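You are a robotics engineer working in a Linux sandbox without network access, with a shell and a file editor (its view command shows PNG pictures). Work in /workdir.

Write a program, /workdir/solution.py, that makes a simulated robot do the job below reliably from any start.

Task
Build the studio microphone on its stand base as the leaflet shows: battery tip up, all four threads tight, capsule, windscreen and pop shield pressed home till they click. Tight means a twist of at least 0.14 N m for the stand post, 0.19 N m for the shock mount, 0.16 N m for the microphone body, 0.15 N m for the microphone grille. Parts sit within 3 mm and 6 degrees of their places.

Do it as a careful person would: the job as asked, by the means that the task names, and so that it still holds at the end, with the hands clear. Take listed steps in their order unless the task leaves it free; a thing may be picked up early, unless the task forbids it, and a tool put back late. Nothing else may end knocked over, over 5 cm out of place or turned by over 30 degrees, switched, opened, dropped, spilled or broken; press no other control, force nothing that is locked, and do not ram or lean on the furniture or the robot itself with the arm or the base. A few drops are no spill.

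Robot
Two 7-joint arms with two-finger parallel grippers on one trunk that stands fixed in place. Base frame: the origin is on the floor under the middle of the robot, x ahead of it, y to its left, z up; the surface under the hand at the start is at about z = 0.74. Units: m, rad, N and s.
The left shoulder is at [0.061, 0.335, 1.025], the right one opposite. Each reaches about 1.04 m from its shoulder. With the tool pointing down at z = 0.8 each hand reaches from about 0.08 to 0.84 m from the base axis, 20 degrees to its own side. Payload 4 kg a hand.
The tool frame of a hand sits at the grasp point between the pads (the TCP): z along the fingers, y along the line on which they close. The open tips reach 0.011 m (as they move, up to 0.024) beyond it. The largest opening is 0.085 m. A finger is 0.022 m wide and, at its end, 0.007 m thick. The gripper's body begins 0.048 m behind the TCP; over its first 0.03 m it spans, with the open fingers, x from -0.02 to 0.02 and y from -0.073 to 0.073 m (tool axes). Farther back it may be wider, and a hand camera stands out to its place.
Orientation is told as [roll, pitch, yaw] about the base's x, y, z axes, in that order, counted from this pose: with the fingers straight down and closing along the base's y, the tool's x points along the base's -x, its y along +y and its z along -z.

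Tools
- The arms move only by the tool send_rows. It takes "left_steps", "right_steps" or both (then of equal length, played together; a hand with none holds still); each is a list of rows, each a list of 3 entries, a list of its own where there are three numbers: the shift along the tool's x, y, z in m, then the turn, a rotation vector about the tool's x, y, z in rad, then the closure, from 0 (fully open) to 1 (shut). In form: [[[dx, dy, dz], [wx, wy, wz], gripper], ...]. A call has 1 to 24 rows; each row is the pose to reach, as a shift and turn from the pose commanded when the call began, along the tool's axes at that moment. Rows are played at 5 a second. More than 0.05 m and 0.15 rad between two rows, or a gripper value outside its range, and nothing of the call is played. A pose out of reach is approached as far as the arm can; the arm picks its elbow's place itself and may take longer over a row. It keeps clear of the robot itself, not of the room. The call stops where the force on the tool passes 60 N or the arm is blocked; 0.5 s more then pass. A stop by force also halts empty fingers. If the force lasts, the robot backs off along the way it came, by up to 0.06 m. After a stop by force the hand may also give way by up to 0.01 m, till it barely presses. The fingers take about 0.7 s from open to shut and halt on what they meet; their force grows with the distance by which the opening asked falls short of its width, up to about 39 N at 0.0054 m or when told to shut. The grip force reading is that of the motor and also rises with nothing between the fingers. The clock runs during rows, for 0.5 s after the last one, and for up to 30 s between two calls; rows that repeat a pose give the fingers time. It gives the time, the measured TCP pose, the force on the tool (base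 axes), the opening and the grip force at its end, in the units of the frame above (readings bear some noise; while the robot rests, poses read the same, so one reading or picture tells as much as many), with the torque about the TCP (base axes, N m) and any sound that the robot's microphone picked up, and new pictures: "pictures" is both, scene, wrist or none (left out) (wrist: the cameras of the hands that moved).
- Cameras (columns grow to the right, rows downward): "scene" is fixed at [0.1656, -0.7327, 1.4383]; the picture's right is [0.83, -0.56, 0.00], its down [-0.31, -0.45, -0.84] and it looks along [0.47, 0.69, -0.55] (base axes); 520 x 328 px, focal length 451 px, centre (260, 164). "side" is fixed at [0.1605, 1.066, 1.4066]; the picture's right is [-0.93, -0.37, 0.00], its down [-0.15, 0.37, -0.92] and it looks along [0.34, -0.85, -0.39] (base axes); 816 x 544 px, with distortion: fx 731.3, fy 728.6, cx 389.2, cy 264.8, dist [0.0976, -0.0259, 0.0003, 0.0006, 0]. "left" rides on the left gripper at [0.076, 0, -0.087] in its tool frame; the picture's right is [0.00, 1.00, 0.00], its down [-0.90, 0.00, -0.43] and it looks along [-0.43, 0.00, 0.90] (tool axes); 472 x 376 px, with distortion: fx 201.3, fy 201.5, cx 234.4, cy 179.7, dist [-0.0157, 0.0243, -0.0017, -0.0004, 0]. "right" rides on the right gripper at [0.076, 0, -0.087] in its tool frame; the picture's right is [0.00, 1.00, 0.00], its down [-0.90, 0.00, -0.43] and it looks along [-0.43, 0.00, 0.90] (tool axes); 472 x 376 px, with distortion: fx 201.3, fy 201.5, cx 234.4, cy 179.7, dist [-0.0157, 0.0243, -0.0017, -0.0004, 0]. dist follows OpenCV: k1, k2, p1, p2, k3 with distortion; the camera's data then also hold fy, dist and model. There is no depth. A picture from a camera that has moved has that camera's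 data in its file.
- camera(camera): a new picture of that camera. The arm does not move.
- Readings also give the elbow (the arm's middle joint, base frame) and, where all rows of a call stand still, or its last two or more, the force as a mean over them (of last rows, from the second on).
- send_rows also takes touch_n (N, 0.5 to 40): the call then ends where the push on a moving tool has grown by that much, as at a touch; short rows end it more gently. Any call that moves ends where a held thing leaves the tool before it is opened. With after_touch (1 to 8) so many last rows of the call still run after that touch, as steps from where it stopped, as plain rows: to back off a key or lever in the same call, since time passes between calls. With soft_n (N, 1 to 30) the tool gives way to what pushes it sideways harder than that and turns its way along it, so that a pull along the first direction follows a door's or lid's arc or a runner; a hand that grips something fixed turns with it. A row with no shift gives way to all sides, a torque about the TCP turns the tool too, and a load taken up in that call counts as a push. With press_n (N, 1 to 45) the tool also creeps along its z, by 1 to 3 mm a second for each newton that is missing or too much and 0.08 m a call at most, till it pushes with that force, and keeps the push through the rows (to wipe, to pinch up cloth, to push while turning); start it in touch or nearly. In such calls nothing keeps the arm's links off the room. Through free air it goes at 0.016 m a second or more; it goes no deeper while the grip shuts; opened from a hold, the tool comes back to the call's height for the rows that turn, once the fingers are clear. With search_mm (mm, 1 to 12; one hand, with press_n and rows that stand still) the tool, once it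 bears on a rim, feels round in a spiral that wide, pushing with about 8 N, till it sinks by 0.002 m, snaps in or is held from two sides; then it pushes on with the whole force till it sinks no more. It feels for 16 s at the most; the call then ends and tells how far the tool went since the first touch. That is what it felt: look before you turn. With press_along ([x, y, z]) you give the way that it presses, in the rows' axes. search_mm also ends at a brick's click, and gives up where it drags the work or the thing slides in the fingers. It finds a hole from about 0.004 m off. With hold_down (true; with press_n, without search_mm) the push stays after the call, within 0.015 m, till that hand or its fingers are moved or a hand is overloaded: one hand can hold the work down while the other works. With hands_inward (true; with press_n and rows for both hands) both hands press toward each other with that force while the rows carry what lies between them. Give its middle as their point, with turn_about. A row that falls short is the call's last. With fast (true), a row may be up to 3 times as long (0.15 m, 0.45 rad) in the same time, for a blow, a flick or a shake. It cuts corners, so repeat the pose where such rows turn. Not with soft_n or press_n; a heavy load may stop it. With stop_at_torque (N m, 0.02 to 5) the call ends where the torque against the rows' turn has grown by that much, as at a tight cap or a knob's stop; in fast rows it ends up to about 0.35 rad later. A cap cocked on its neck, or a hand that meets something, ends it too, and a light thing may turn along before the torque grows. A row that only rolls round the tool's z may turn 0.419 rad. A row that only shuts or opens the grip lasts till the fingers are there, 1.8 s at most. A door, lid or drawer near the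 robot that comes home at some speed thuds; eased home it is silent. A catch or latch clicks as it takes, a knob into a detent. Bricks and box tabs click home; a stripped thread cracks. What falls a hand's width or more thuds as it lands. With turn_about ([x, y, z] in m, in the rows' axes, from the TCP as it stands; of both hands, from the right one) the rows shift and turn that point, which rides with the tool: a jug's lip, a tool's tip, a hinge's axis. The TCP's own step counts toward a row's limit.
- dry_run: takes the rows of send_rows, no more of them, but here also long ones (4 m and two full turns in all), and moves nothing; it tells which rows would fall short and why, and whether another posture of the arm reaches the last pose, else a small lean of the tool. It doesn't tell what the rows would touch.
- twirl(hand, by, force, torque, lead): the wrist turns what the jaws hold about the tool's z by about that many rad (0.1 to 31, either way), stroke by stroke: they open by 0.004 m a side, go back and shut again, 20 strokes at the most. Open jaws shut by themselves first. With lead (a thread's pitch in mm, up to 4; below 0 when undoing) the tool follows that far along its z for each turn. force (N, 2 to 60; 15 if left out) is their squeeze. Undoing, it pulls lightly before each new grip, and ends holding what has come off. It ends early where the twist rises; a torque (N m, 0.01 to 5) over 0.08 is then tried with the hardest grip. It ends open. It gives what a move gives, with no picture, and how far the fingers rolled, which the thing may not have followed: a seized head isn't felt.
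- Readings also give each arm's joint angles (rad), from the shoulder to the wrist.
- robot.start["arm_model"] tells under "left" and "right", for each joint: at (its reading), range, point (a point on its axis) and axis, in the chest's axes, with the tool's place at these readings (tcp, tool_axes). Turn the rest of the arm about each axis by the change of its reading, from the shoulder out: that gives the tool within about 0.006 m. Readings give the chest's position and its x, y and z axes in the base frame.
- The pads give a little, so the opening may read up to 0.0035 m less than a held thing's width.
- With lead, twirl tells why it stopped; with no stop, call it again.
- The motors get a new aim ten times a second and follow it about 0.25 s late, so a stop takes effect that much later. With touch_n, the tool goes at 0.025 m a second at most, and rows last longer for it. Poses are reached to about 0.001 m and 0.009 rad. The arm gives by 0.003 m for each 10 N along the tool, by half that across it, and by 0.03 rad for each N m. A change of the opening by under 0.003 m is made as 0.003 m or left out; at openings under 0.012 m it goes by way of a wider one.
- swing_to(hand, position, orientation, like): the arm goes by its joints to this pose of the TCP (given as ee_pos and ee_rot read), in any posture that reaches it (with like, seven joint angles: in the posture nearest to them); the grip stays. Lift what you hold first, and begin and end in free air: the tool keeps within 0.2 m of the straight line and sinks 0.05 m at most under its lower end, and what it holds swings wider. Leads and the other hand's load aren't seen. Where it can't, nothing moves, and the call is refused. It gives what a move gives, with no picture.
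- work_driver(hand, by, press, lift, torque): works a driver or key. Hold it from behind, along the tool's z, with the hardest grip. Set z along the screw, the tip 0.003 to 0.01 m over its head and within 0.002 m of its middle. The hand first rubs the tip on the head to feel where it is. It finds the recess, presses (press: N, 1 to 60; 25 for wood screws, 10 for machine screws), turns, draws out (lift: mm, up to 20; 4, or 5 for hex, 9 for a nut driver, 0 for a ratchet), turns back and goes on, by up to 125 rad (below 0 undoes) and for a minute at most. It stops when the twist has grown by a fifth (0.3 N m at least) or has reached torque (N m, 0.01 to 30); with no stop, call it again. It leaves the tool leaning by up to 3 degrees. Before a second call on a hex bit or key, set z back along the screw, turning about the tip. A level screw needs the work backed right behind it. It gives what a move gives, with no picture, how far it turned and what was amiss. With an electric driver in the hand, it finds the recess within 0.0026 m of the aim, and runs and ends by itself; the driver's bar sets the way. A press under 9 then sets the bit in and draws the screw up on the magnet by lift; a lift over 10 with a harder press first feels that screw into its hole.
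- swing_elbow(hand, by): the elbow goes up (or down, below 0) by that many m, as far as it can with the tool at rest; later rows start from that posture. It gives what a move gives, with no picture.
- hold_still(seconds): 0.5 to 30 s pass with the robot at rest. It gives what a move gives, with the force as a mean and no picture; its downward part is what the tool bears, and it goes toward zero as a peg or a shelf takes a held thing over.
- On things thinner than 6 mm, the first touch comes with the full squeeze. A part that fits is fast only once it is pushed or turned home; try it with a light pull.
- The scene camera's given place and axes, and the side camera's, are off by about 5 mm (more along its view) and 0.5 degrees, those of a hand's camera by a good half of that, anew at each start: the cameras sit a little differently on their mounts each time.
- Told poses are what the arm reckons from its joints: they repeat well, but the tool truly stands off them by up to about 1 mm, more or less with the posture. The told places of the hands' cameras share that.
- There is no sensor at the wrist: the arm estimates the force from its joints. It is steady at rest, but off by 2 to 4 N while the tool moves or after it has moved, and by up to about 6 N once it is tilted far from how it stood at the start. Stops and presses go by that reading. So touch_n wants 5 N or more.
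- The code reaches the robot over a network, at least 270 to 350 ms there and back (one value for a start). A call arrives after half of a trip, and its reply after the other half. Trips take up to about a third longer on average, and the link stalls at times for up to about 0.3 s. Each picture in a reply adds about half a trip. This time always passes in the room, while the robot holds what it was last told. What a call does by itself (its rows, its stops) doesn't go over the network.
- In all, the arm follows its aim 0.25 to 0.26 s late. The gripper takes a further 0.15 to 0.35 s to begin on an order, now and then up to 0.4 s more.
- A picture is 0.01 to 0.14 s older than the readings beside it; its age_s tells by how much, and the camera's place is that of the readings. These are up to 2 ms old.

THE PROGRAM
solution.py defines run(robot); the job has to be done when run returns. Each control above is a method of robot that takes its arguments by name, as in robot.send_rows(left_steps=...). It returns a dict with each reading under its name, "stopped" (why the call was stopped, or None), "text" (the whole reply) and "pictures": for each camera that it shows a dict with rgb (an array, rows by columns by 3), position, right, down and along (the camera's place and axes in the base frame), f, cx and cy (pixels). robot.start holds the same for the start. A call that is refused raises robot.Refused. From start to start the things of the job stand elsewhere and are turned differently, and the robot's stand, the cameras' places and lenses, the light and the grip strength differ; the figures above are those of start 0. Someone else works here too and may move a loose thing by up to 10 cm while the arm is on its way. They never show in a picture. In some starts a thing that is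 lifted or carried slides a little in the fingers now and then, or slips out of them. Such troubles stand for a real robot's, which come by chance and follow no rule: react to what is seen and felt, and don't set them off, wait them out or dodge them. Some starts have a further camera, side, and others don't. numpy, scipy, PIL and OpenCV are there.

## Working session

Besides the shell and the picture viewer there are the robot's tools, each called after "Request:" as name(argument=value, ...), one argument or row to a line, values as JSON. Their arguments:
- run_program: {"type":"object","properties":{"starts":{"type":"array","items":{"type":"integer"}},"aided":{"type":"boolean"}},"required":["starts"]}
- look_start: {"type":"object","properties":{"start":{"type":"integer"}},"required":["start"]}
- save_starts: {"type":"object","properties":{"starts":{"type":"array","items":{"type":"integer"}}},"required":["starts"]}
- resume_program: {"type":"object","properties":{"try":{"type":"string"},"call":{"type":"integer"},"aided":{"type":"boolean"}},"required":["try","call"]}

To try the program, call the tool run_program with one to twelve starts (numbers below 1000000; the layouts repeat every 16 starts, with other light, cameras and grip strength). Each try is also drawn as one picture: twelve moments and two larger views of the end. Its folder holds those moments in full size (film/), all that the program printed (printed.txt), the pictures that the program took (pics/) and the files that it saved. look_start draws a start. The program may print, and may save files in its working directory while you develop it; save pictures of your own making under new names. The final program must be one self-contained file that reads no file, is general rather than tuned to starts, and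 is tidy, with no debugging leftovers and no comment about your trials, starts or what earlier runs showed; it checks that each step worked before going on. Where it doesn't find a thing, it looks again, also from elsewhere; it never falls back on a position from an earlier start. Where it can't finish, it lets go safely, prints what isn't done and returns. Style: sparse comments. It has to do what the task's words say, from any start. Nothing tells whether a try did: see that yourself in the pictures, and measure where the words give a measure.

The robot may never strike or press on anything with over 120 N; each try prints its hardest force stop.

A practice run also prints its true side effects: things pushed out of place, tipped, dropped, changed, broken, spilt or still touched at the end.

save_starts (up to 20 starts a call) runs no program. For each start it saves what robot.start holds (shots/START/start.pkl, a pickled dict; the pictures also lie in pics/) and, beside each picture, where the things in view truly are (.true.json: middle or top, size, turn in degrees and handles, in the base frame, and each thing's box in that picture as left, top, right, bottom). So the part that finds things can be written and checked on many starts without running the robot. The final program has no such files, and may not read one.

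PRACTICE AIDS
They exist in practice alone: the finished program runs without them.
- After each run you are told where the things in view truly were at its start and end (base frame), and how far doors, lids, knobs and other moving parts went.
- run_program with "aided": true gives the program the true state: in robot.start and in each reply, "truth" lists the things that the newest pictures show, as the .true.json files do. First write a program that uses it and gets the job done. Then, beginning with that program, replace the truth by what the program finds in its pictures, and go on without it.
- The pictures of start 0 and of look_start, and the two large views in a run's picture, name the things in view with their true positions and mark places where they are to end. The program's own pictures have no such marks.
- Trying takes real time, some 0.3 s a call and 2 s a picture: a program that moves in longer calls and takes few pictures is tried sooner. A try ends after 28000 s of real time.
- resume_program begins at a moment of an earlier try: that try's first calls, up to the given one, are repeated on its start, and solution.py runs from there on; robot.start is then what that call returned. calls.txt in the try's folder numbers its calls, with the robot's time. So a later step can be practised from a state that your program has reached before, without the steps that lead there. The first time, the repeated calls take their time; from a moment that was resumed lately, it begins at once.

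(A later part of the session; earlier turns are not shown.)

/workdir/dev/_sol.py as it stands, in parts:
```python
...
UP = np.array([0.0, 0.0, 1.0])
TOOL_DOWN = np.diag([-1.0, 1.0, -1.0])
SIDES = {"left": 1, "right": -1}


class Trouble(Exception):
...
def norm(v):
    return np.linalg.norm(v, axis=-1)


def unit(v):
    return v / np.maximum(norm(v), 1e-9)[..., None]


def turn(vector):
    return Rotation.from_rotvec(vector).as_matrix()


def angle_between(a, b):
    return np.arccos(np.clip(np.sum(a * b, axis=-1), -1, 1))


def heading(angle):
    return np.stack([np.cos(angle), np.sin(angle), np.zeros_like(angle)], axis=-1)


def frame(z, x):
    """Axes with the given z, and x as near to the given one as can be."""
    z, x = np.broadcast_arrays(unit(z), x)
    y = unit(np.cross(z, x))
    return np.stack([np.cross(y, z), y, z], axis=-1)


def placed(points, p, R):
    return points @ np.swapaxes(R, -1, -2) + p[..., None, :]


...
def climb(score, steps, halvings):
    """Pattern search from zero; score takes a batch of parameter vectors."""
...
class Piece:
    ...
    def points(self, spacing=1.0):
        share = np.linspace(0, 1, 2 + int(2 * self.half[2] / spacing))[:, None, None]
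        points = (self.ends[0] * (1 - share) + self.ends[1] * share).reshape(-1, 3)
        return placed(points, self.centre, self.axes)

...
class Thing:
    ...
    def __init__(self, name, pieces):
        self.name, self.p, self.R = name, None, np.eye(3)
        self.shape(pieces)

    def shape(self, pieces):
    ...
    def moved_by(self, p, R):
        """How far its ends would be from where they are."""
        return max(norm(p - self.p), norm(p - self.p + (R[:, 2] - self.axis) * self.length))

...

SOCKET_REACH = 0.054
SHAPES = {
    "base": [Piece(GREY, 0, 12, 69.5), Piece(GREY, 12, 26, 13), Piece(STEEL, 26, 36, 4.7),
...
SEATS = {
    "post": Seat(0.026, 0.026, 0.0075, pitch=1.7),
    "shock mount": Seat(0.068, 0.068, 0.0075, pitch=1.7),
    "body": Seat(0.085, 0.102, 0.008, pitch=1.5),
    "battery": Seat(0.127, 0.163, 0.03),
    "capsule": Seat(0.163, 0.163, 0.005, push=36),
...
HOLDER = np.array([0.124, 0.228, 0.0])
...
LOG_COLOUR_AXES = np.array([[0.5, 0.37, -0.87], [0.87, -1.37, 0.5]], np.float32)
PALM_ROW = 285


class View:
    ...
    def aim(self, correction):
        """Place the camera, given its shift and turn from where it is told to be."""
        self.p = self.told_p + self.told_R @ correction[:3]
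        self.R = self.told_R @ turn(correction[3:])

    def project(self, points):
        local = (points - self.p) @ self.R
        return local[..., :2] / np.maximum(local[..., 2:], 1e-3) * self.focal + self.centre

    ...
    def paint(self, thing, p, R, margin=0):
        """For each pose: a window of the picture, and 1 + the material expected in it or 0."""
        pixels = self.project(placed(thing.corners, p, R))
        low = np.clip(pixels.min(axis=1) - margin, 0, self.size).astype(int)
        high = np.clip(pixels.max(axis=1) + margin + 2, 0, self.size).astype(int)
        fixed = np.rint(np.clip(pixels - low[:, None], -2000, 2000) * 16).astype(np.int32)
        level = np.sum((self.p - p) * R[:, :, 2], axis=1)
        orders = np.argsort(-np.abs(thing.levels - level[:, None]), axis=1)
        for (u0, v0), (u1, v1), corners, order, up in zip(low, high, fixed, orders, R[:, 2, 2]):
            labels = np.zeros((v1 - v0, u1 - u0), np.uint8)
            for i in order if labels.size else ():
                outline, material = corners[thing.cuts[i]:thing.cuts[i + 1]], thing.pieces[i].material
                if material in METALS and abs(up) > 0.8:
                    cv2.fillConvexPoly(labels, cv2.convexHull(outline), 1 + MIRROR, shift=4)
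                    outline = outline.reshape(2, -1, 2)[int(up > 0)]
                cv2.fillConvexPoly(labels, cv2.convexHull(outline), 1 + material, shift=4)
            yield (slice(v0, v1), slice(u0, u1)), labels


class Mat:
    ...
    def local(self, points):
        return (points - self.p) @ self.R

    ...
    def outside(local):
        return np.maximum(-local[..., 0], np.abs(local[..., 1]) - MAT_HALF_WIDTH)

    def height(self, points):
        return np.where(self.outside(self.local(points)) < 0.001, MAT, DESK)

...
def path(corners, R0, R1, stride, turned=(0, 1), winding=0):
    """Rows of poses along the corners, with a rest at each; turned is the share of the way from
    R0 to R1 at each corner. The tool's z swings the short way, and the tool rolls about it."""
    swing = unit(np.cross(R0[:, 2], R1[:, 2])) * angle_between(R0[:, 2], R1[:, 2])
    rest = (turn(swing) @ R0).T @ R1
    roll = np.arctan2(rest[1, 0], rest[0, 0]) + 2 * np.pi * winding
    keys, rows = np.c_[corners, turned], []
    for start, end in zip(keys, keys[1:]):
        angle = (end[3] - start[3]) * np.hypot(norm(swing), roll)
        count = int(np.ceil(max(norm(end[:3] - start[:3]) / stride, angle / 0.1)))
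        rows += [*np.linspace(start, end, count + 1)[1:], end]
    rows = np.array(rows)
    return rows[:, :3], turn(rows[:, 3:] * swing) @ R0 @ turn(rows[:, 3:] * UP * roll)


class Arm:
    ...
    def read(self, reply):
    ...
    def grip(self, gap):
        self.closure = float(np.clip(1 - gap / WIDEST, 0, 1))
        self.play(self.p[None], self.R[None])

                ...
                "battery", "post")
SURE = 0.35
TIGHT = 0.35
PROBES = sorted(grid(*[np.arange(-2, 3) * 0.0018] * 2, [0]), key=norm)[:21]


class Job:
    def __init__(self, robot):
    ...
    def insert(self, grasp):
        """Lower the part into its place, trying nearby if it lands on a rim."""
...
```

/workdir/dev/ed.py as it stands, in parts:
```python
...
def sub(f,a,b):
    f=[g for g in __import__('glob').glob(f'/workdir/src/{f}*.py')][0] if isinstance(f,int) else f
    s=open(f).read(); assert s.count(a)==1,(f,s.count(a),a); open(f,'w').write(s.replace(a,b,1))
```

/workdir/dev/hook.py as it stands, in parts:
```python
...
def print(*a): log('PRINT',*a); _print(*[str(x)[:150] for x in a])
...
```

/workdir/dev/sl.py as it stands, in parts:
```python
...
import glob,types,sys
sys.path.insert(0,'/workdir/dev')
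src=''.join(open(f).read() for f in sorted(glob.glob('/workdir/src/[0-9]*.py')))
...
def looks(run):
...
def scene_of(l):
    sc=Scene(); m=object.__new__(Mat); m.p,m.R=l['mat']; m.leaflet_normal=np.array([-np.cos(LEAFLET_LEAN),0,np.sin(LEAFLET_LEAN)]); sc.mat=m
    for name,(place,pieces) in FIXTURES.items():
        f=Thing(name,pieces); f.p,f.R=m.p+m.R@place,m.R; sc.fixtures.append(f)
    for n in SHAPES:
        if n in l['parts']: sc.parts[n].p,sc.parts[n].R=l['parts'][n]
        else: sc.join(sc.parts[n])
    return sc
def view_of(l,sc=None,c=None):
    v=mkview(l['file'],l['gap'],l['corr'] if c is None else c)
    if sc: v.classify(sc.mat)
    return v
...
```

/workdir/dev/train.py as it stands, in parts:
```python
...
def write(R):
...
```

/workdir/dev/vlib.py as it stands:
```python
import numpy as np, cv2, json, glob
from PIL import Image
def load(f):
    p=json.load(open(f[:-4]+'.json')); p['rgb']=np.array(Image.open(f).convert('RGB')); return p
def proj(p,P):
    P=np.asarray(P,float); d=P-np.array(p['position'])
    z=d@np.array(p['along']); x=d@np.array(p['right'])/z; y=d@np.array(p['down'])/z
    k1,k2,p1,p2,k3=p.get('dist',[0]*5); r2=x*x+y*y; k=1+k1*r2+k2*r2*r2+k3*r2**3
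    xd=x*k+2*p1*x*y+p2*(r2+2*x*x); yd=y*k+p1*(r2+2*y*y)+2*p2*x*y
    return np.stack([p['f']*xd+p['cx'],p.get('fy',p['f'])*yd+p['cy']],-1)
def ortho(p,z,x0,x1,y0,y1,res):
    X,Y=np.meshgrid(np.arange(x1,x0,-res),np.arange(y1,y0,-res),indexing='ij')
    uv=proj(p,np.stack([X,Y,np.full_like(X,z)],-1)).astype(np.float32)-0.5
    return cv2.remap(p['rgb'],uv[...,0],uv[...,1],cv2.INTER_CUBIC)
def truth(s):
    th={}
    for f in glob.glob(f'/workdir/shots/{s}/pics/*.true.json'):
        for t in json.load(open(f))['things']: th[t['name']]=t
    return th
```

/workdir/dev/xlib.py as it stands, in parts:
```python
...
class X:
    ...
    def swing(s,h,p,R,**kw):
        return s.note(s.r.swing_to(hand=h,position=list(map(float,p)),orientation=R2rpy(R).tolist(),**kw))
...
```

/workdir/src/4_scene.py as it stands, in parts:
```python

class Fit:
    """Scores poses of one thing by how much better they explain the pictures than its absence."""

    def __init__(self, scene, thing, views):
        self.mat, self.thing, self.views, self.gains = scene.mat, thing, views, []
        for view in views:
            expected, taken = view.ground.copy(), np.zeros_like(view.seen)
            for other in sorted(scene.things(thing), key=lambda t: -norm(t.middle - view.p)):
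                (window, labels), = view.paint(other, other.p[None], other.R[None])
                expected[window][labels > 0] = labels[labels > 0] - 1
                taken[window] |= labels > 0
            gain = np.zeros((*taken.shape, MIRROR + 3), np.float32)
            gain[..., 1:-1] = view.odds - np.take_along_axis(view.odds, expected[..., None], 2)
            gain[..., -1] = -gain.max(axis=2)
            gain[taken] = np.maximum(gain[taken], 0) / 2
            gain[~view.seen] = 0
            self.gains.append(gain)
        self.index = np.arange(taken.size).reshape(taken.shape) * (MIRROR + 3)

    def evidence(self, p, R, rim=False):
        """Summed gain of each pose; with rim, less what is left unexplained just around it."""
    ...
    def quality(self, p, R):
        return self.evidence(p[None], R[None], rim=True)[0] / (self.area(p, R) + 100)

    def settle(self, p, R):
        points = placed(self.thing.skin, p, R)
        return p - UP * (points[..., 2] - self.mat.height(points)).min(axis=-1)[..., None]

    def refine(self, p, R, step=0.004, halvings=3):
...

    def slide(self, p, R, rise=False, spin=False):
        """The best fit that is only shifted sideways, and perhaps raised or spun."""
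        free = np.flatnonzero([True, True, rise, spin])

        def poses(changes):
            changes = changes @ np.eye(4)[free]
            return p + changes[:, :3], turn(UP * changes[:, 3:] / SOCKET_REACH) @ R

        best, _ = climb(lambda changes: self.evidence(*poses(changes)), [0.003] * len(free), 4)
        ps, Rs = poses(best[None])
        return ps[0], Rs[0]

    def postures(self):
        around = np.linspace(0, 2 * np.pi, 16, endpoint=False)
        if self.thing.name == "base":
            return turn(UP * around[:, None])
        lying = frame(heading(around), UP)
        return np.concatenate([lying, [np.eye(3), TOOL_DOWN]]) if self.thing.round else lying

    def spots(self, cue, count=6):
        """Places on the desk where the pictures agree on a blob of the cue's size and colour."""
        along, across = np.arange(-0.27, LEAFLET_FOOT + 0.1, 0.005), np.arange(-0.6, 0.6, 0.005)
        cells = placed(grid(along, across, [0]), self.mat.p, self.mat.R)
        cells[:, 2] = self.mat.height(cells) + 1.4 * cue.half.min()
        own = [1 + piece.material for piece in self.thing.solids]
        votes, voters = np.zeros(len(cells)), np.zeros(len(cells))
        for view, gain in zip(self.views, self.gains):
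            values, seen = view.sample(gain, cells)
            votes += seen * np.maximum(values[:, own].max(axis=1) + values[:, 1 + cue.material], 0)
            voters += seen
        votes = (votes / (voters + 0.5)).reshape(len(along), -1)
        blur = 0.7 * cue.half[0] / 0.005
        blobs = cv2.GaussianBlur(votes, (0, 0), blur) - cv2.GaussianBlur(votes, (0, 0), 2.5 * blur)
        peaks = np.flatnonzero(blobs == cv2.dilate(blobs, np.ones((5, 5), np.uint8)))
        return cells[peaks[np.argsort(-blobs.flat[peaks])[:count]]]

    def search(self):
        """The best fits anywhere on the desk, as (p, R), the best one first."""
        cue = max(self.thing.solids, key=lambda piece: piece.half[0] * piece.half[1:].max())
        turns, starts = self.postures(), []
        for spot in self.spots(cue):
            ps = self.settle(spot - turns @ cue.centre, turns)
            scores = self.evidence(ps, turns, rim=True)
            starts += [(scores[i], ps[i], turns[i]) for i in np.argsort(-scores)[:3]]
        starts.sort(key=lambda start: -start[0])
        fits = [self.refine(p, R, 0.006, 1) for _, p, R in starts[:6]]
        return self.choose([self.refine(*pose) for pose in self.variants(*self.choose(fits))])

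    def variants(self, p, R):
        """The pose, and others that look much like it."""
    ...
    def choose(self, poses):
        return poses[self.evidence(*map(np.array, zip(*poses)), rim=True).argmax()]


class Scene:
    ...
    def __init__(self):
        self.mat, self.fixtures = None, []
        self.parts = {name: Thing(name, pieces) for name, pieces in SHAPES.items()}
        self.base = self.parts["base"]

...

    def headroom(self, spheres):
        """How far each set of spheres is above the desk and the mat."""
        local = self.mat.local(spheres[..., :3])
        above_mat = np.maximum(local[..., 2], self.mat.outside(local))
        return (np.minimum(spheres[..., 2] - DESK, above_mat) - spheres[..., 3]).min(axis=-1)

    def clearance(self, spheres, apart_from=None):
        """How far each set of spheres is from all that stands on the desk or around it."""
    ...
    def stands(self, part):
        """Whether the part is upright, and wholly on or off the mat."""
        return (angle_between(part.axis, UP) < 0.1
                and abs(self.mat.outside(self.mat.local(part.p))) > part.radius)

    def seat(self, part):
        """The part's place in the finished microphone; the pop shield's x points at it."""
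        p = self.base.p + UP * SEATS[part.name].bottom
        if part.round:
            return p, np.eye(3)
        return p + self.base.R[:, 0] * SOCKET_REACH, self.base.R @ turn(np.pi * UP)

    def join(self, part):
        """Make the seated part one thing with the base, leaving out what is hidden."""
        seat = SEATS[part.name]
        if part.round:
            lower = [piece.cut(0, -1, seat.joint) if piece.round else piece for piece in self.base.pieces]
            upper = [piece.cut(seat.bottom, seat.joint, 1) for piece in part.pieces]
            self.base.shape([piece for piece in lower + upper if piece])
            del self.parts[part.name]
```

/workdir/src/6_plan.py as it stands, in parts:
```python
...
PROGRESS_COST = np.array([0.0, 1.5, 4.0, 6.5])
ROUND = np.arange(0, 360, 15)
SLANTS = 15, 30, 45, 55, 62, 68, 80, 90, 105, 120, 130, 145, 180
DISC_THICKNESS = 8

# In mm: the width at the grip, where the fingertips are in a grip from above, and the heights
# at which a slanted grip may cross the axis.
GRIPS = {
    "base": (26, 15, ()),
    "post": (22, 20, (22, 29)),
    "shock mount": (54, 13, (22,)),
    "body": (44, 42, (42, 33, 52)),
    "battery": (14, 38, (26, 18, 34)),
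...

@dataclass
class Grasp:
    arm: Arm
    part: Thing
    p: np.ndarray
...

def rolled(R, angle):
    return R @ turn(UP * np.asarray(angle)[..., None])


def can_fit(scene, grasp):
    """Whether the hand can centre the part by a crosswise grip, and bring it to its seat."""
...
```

View /tmp/m.png

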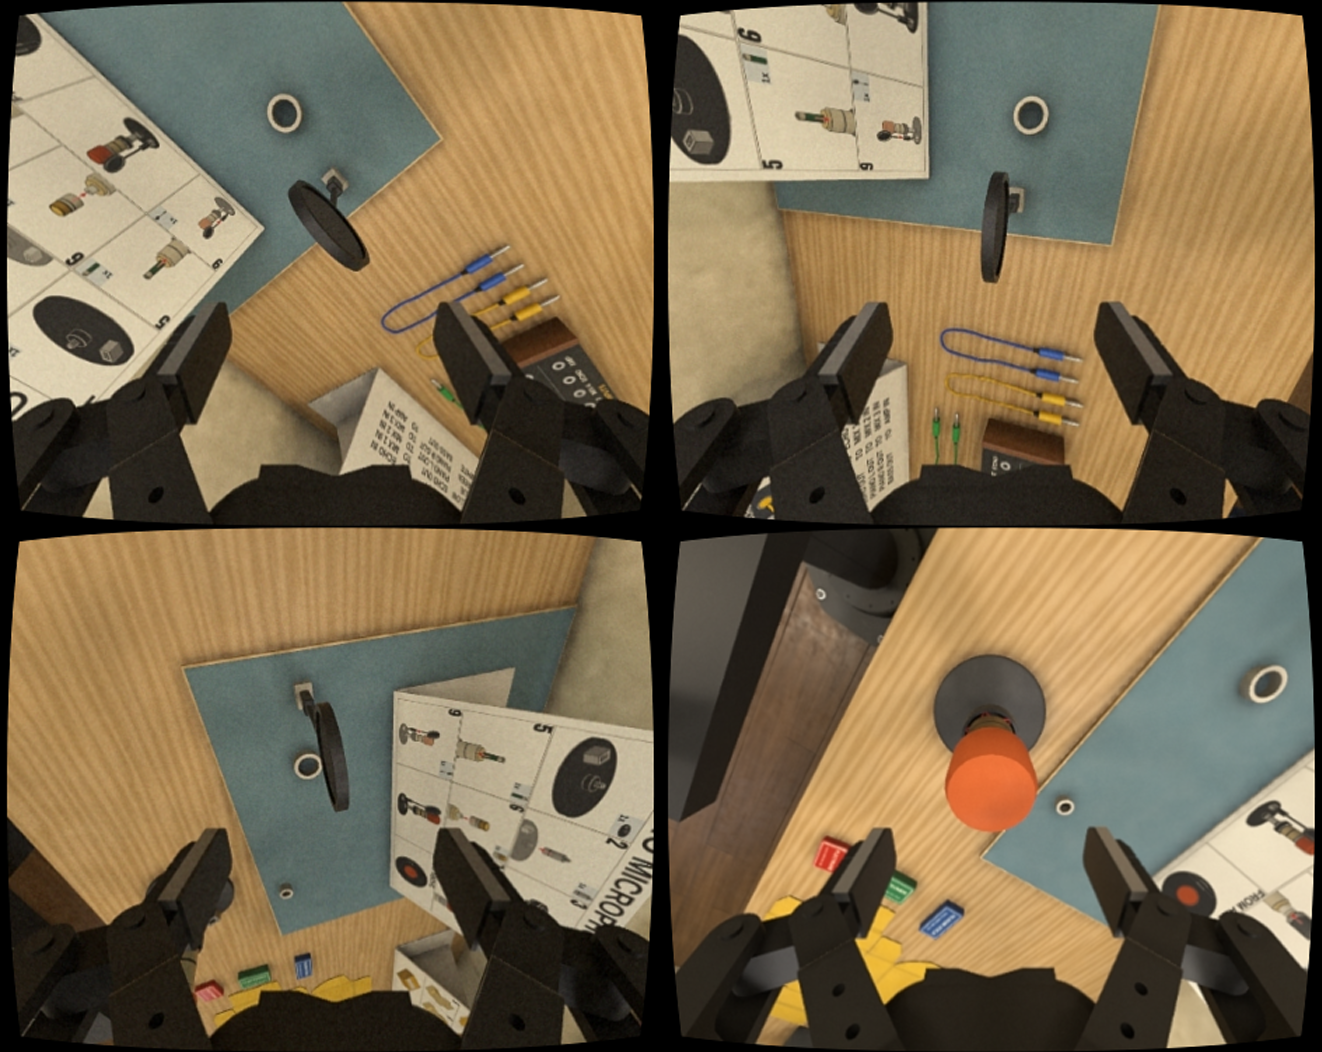

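```bash
cd /workdir; export OMP_NUM_THREADS=1 OPENBLAS_NUM_THREADS=1; cp -r src /tmp/src_old; cat dev/ed.py; cat > /tmp/e.py <<'E'
import sys; sys.path.insert(0,'/workdir/dev')
from ed import sub
sub(1,'''def heading(angle):''','''def swing(a, b):
    """The shortest turn from direction a to direction b, as a rotation vector."""
    return unit(np.cross(a, b)) * angle_between(a, b)


def rolled(R, angle):
    return R @ turn(UP * np.asarray(angle)[..., None])


def heading(angle):''')
sub(6,'''def rolled(R, angle):
    return R @ turn(UP * np.asarray(angle)[..., None])


''','')
sub(1,'''        self.name, self.p, self.R = name, None, np.eye(3)
''','''        self.name, self.p, self.R = name, None, np.eye(3)
        self.grip = GRIPS.get(name)
''')
g=open('/workdir/src/6_plan.py').read(); a=g.index('# In mm: the width at the grip'); b=g.index('@dataclass\nclass Grasp')
G=g[a:b]; open('/workdir/src/6_plan.py','w').write(g[:a].rstrip()+'\n\n\n'+g[b:])
sub(1,'''

@dataclass
class Seat:''','\n'+G+'''@dataclass
class Seat:''')
sub(3,'''        pixels = self.project(placed(thing.corners, p, R))
''','''        pixels = self.project(placed(thing.corners, p, R))
        counts = np.diff(thing.cuts)
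        centres = np.add.reduceat(pixels, thing.cuts[:-1], axis=1) / counts[:, None]
        pixels -= EDGE_BLUR * unit(pixels - np.repeat(centres, counts, axis=1))
''')
sub(3,'PALM_ROW = 285\n','PALM_ROW = 285\nEDGE_BLUR = 0.7\n')
s=open('/workdir/src/4_scene.py').read()
a=s.index('    def slide(self'); b=s.index('    def postures(')
s=s[:a]+'''    def adjust(self, p, R, leeway, pivot=None, axes=np.eye(3)):
        """The best fit near a pose, given how far it may well shift along and turn about the axes."""
        freedoms = np.diag(leeway)[np.flatnonzero(leeway)]
        pivot = p if pivot is None else pivot

        def poses(changes):
            shift, spin = (half @ axes.T for half in np.hsplit(changes @ freedoms, 2))
            return pivot + shift + turn(spin) @ (p - pivot), turn(spin) @ R

        best, _ = climb(lambda changes: self.evidence(*poses(changes)) - 10 * norm(changes) ** 2,
                        [0.5] * len(freedoms), 4)
        ps, Rs = poses(best[None])
        return ps[0], Rs[0]

    def at_rest(self, p, R):
        """The best fit near a pose that stands or lies flat."""
        thing = self.thing
        middle = p + R[:, 2] * thing.length / 2
        if thing.round:
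            R = frame(R[:, 2], UP + [0.01, 0.003, 0])
        steepest = R[:, np.abs(R[2]).argmax()]
        R = turn(swing(steepest * np.sign(steepest[2]), UP)) @ R
        p = self.settle(middle - R[:, 2] * thing.length / 2, R)
        yaw = 0 if thing.round and abs(R[2, 2]) > 0.5 else 0.2
        return self.adjust(p, R, [0.008, 0.008, 0, 0, 0, yaw], p + R[:, 2] * thing.length / 2)

    def propped(self, p, R):
        """Whether there is a step or a thing that it could lean on in this pose."""
        skin = placed(self.thing.skin, p, R)
        return (np.ptp(self.scene.height(skin, self.thing)) > 0
                or self.scene.clearance(np.pad(skin, ((0, 0), (0, 1))), self.thing) < 0.002)

    def track(self, p, R):
        """The best fit near a pose, or like it, in which the thing could stay."""
        free = [self.refine(*pose, 0.002, 2) for pose in self.variants(*self.refine(p, R))]
        poses = [self.at_rest(*pose) for pose in [(p, R), *free]]
        return self.choose(poses + [pose for pose in free if self.propped(*pose)])

    def find(self):
        """The thing's pose, near its last one or elsewhere; p is None if it is not in sight."""
        thing, mat = self.thing, self.scene.mat
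        if thing.name == "pop shield":
            pose = self.adjust(mat.p + mat.R @ HOLDER, mat.R, [0.004, 0.004, 0, 0.04, 0.04, 0.06])
            if self.quality(*pose) > 2 * SURE:
                return pose
        poses = [] if thing.p is None else [self.track(thing.p, thing.R)]
        if not poses or self.quality(*poses[0]) < 3 * SURE or thing.moved_by(*poses[0]) > 0.008:
            poses.append(self.track(*self.search()))
        pose = self.choose(poses)
        return pose if self.quality(*pose) > SURE else (None, thing.R)

'''+s[b:]
s=s.replace('''        self.mat, self.thing, self.views, self.gains = scene.mat, thing, views, []''','''        self.scene, self.thing, self.views, self.gains = scene, thing, views, []''')
s=s.replace('(points[..., 2] - self.mat.height(points))','(points[..., 2] - self.scene.height(points, self.thing))')
s=s.replace('''self.mat.p, self.mat.R)
        cells[:, 2] = self.mat.height(cells) +''','''self.scene.mat.p, self.scene.mat.R)
        cells[:, 2] = self.scene.height(cells, self.thing) +''')
s=s.replace('''        """The best fits anywhere on the desk, as (p, R), the best one first."""''','''        """A rough fit, anywhere on the desk."""''')
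s=s.replace('''        fits = [self.refine(p, R, 0.006, 1) for _, p, R in starts[:6]]
        return self.choose([self.refine(*pose) for pose in self.variants(*self.choose(fits))])
''','''        return self.choose([self.refine(p, R, 0.006, 1) for _, p, R in starts[:6]])
''')
s=s.replace('''    def headroom(self''','''    def height(self, points, thing):
        """Of what the thing could rest on at these points: the desk, the mat or the base's disc."""
        ground, base = self.mat.height(points), self.base
        if base in self.fitted and thing is not base:
            ground[norm(points[..., :2] - base.p[:2]) < base.radius] = base.p[2] + DISC_TOP
        return ground

    def headroom(self''')
s=s.replace('''        self.mat, self.fixtures = None, []
        self.parts''','''        self.mat, self.fixtures, self.fitted = None, [], []
        self.parts''')
s=s.replace('''        return (angle_between(part.axis, UP) < 0.1
                and abs(self.mat.outside(self.mat.local(part.p))) > part.radius)''','''        around = part.p + part.radius * heading(np.radians(ROUND))
        return angle_between(part.axis, UP) < 0.1 and np.ptp(self.height(around, part)) == 0''')
s=s.replace('"""Whether the part is upright, and wholly on or off the mat."""','"""Whether the part is upright, on level ground."""')
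s=s.replace('''        seat = SEATS[part.name]
        if part.round:
            lower''','''        seat = SEATS[part.name]
        self.fitted.append(part)
        if seat.pitch:
            self.base.grip = part.grip[0], part.grip[1] + 1000 * seat.bottom, ()
        if part.round:
            lower''')
s=s.replace('''

class Fit:''','''

SURE = 0.35


class Fit:''',1)
open('/workdir/src/4_scene.py','w').write(s)
sub(1,'SOCKET_REACH = 0.054\n','SOCKET_REACH, DISC_TOP = 0.054, 0.012\n')
sub(1,'SIDES = {"left": 1, "right": -1}\n','SIDES = {"left": 1, "right": -1}\nROUND = np.arange(0, 360, 15)\n')
sub(6,'ROUND = np.arange(0, 360, 15)\n','')
sub(5,'''    swing = unit(np.cross(R0[:, 2], R1[:, 2])) * angle_between(R0[:, 2], R1[:, 2])
    rest = (turn(swing) @ R0).T @ R1''','''    tilt = swing(R0[:, 2], R1[:, 2])
    rest = (turn(tilt) @ R0).T @ R1''')
sub(5,'np.hypot(norm(swing), roll)','np.hypot(norm(tilt), roll)')
sub(5,'turn(rows[:, 3:] * swing) @ R0 @ turn(rows[:, 3:] * UP * roll)','rolled(turn(rows[:, 3:] * tilt) @ R0, rows[:, 3] * roll)')
E
python3 /tmp/e.py; cat > dev/t8.py <<'E'
"""calibration study"""
from sl import *
np.set_printoptions(precision=1,suppress=True,linewidth=200)
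run=sys.argv[1]; L=looks(run)
def calib(sc,V,c,sz):
    base=sc.base
    for it in range(3):
        rows=[];e=[]
        for v in V:
            v.aim(c); p,base.R=Fit(sc,base,[v]).adjust(base.p,base.R,[.006,.006,.006,0,0,.1])
            ray=p+.012*UP-v.p; d=unit(ray); W=(np.eye(3)-np.outer(d,d))/.0002+np.outer(d,d)/sz
            rows.append(W@np.c_[-v.R,-np.cross(v.R.T,ray).T,np.eye(3)[:,:2]]); e.append(W@(p-base.p))
            if it==2: print('   res',(p-base.p)@v.R*1e3,end='')
        prior=np.eye(6,8)/np.array([.003,.003,.004,.006,.006,.006])[:,None]
        ch=np.linalg.lstsq(np.concatenate([*rows,prior]),np.concatenate([*e,-prior[:,:6]@c]),rcond=None)[0]
        c=c+ch[:6]; base.p=base.p+[*ch[6:],0]
    return c
for b in (0,.5,1.):
    S.EDGE_BLUR=b
    ids=[55,57,60,62,65,67]; sc=scene_of(L[67]); V=[view_of(L[n],sc) for n in ids]
    c=calib(sc,V,np.zeros(6),.001); print('\n',b,c*1e3,sc.base.p*1e3)
    for n,pair in zip(SEATS,[(352,355),(397,400),(444,447),(484,487),(548,551),(612,615),(661,664)]):
        sc=scene_of(L[pair[1]]); V=[view_of(L[k],sc,c) for k in pair]; part=sc.parts[n]
        sc.base.p,sc.base.R=Fit(sc,sc.base,V).adjust(sc.base.p,sc.base.R,[.006,.006,0,0,0,.1]); part.p,part.R=sc.seat(part)
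        f=Fit(sc,part,V); p,R=f.adjust(part.p,part.R,[.006,.006,.006,0,0,0]); print('  ',n,sc.base.p[:2]*1e3,(p-part.p)*1e3,round(f.quality(p,R),1))
E
cd dev; python3 t8.py 021
```

```text
import os; os.chdir('/workdir')
def sub(f,a,b):
    f=[g for g in __import__('glob').glob(f'/workdir/src/{f}*.py')][0] if isinstance(f,int) else f
    s=open(f).read(); assert s.count(a)==1,(f,s.count(a),a); open(f,'w').write(s.replace(a,b,1))
   res [-0.1 -0.7  3.6]   res [-1.1  0.6  1.7]   res [-0.4 -0.6 -0.5]   res [-0.  -1.9  4.1]   res [-0.1 -1.7  7.1]   res [1.3 1.  1.5]
 0 [ 0.8 -2.6 -7.4 -1.4 -3.2  2.5] [448.1 -50.1 740. ]
   post [447.6 -49.7] [ 0.  -0.4  1.9] 1.3
   shock mount [448.  -49.5] [ 0.1 -0.8 -1.5] 1.6
   body [447.6 -49.9] [ 0.4 -0.4  0.6] 1.4
   battery [447.8 -50.1] [ 1.5 -0.2  3. ] 0.5
   capsule [448.  -50.3] [0.  0.  0.8] 0.7
   grille [448. -51.] [ 1.1 -0.4  0.4] 1.8
   windscreen [448.2 -50.8] [ 0.2  0.  -0.3] 2.4
   res [ 0.1 -1.2  3. ]   res [-1.   0.2  1.1]   res [-0.3 -0.3  0.1]   res [ 0.  -1.8  3.9]   res [-0.1 -1.3  5.3]   res [1.2 0.7 1.6]
 0.5 [ 1.2 -3.4 -6.5 -4.1 -4.9  1.1] [448.2 -49.8 740. ]
   post [447.8 -49.7] [0.  0.  1.3] 1.3
   shock mount [448.2 -49.7] [ 0.  -0.4 -1.5] 1.6
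   body [447.6 -49.9] [ 0.2 -0.3  0. ] 1.4
   battery [448.  -50.3] [0.6 0.3 2.2] 0.5
   capsule [447.8 -50.3] [ 0.  -0.  -2.4] 0.5
   grille [447.8 -50.7] [ 1.1 -0.4  0.8] 1.8
   windscreen [448.2 -50.8] [ 0.   0.  -0.8] 2.4
   res [-0.2 -0.7  1.7]   res [-0.7  0.2  1.1]   res [-0.3 -0.5  0.6]   res [ 0.1 -0.5  1.4]   res [ 0.1 -0.2  2.2]   res [0.5 0.2 0.1]
 1.0 [ 0.6 -3.4 -4.9 -2.4 -2.7  4.1] [447.9 -49.6 740. ]
   post [447.8 -49.7] [ 0.2 -0.2  1.5] 1.3
   shock mount [448.  -49.7] [ 0.2 -0.8 -1.8] 1.6
   body [448.  -49.9] [ 0.  -1.2 -0.8] 1.4
   battery [447.6 -50.5] [0.2 0.  0.6] 0.5
   capsule [447.8 -50.5] [ 0.  -1.1 -2.6] 0.5
   grille [447.8 -51. ] [0.7 0.  0.6] 1.8
   windscreen [448.2 -50.8] [0. 0. 0.] 2.4
```

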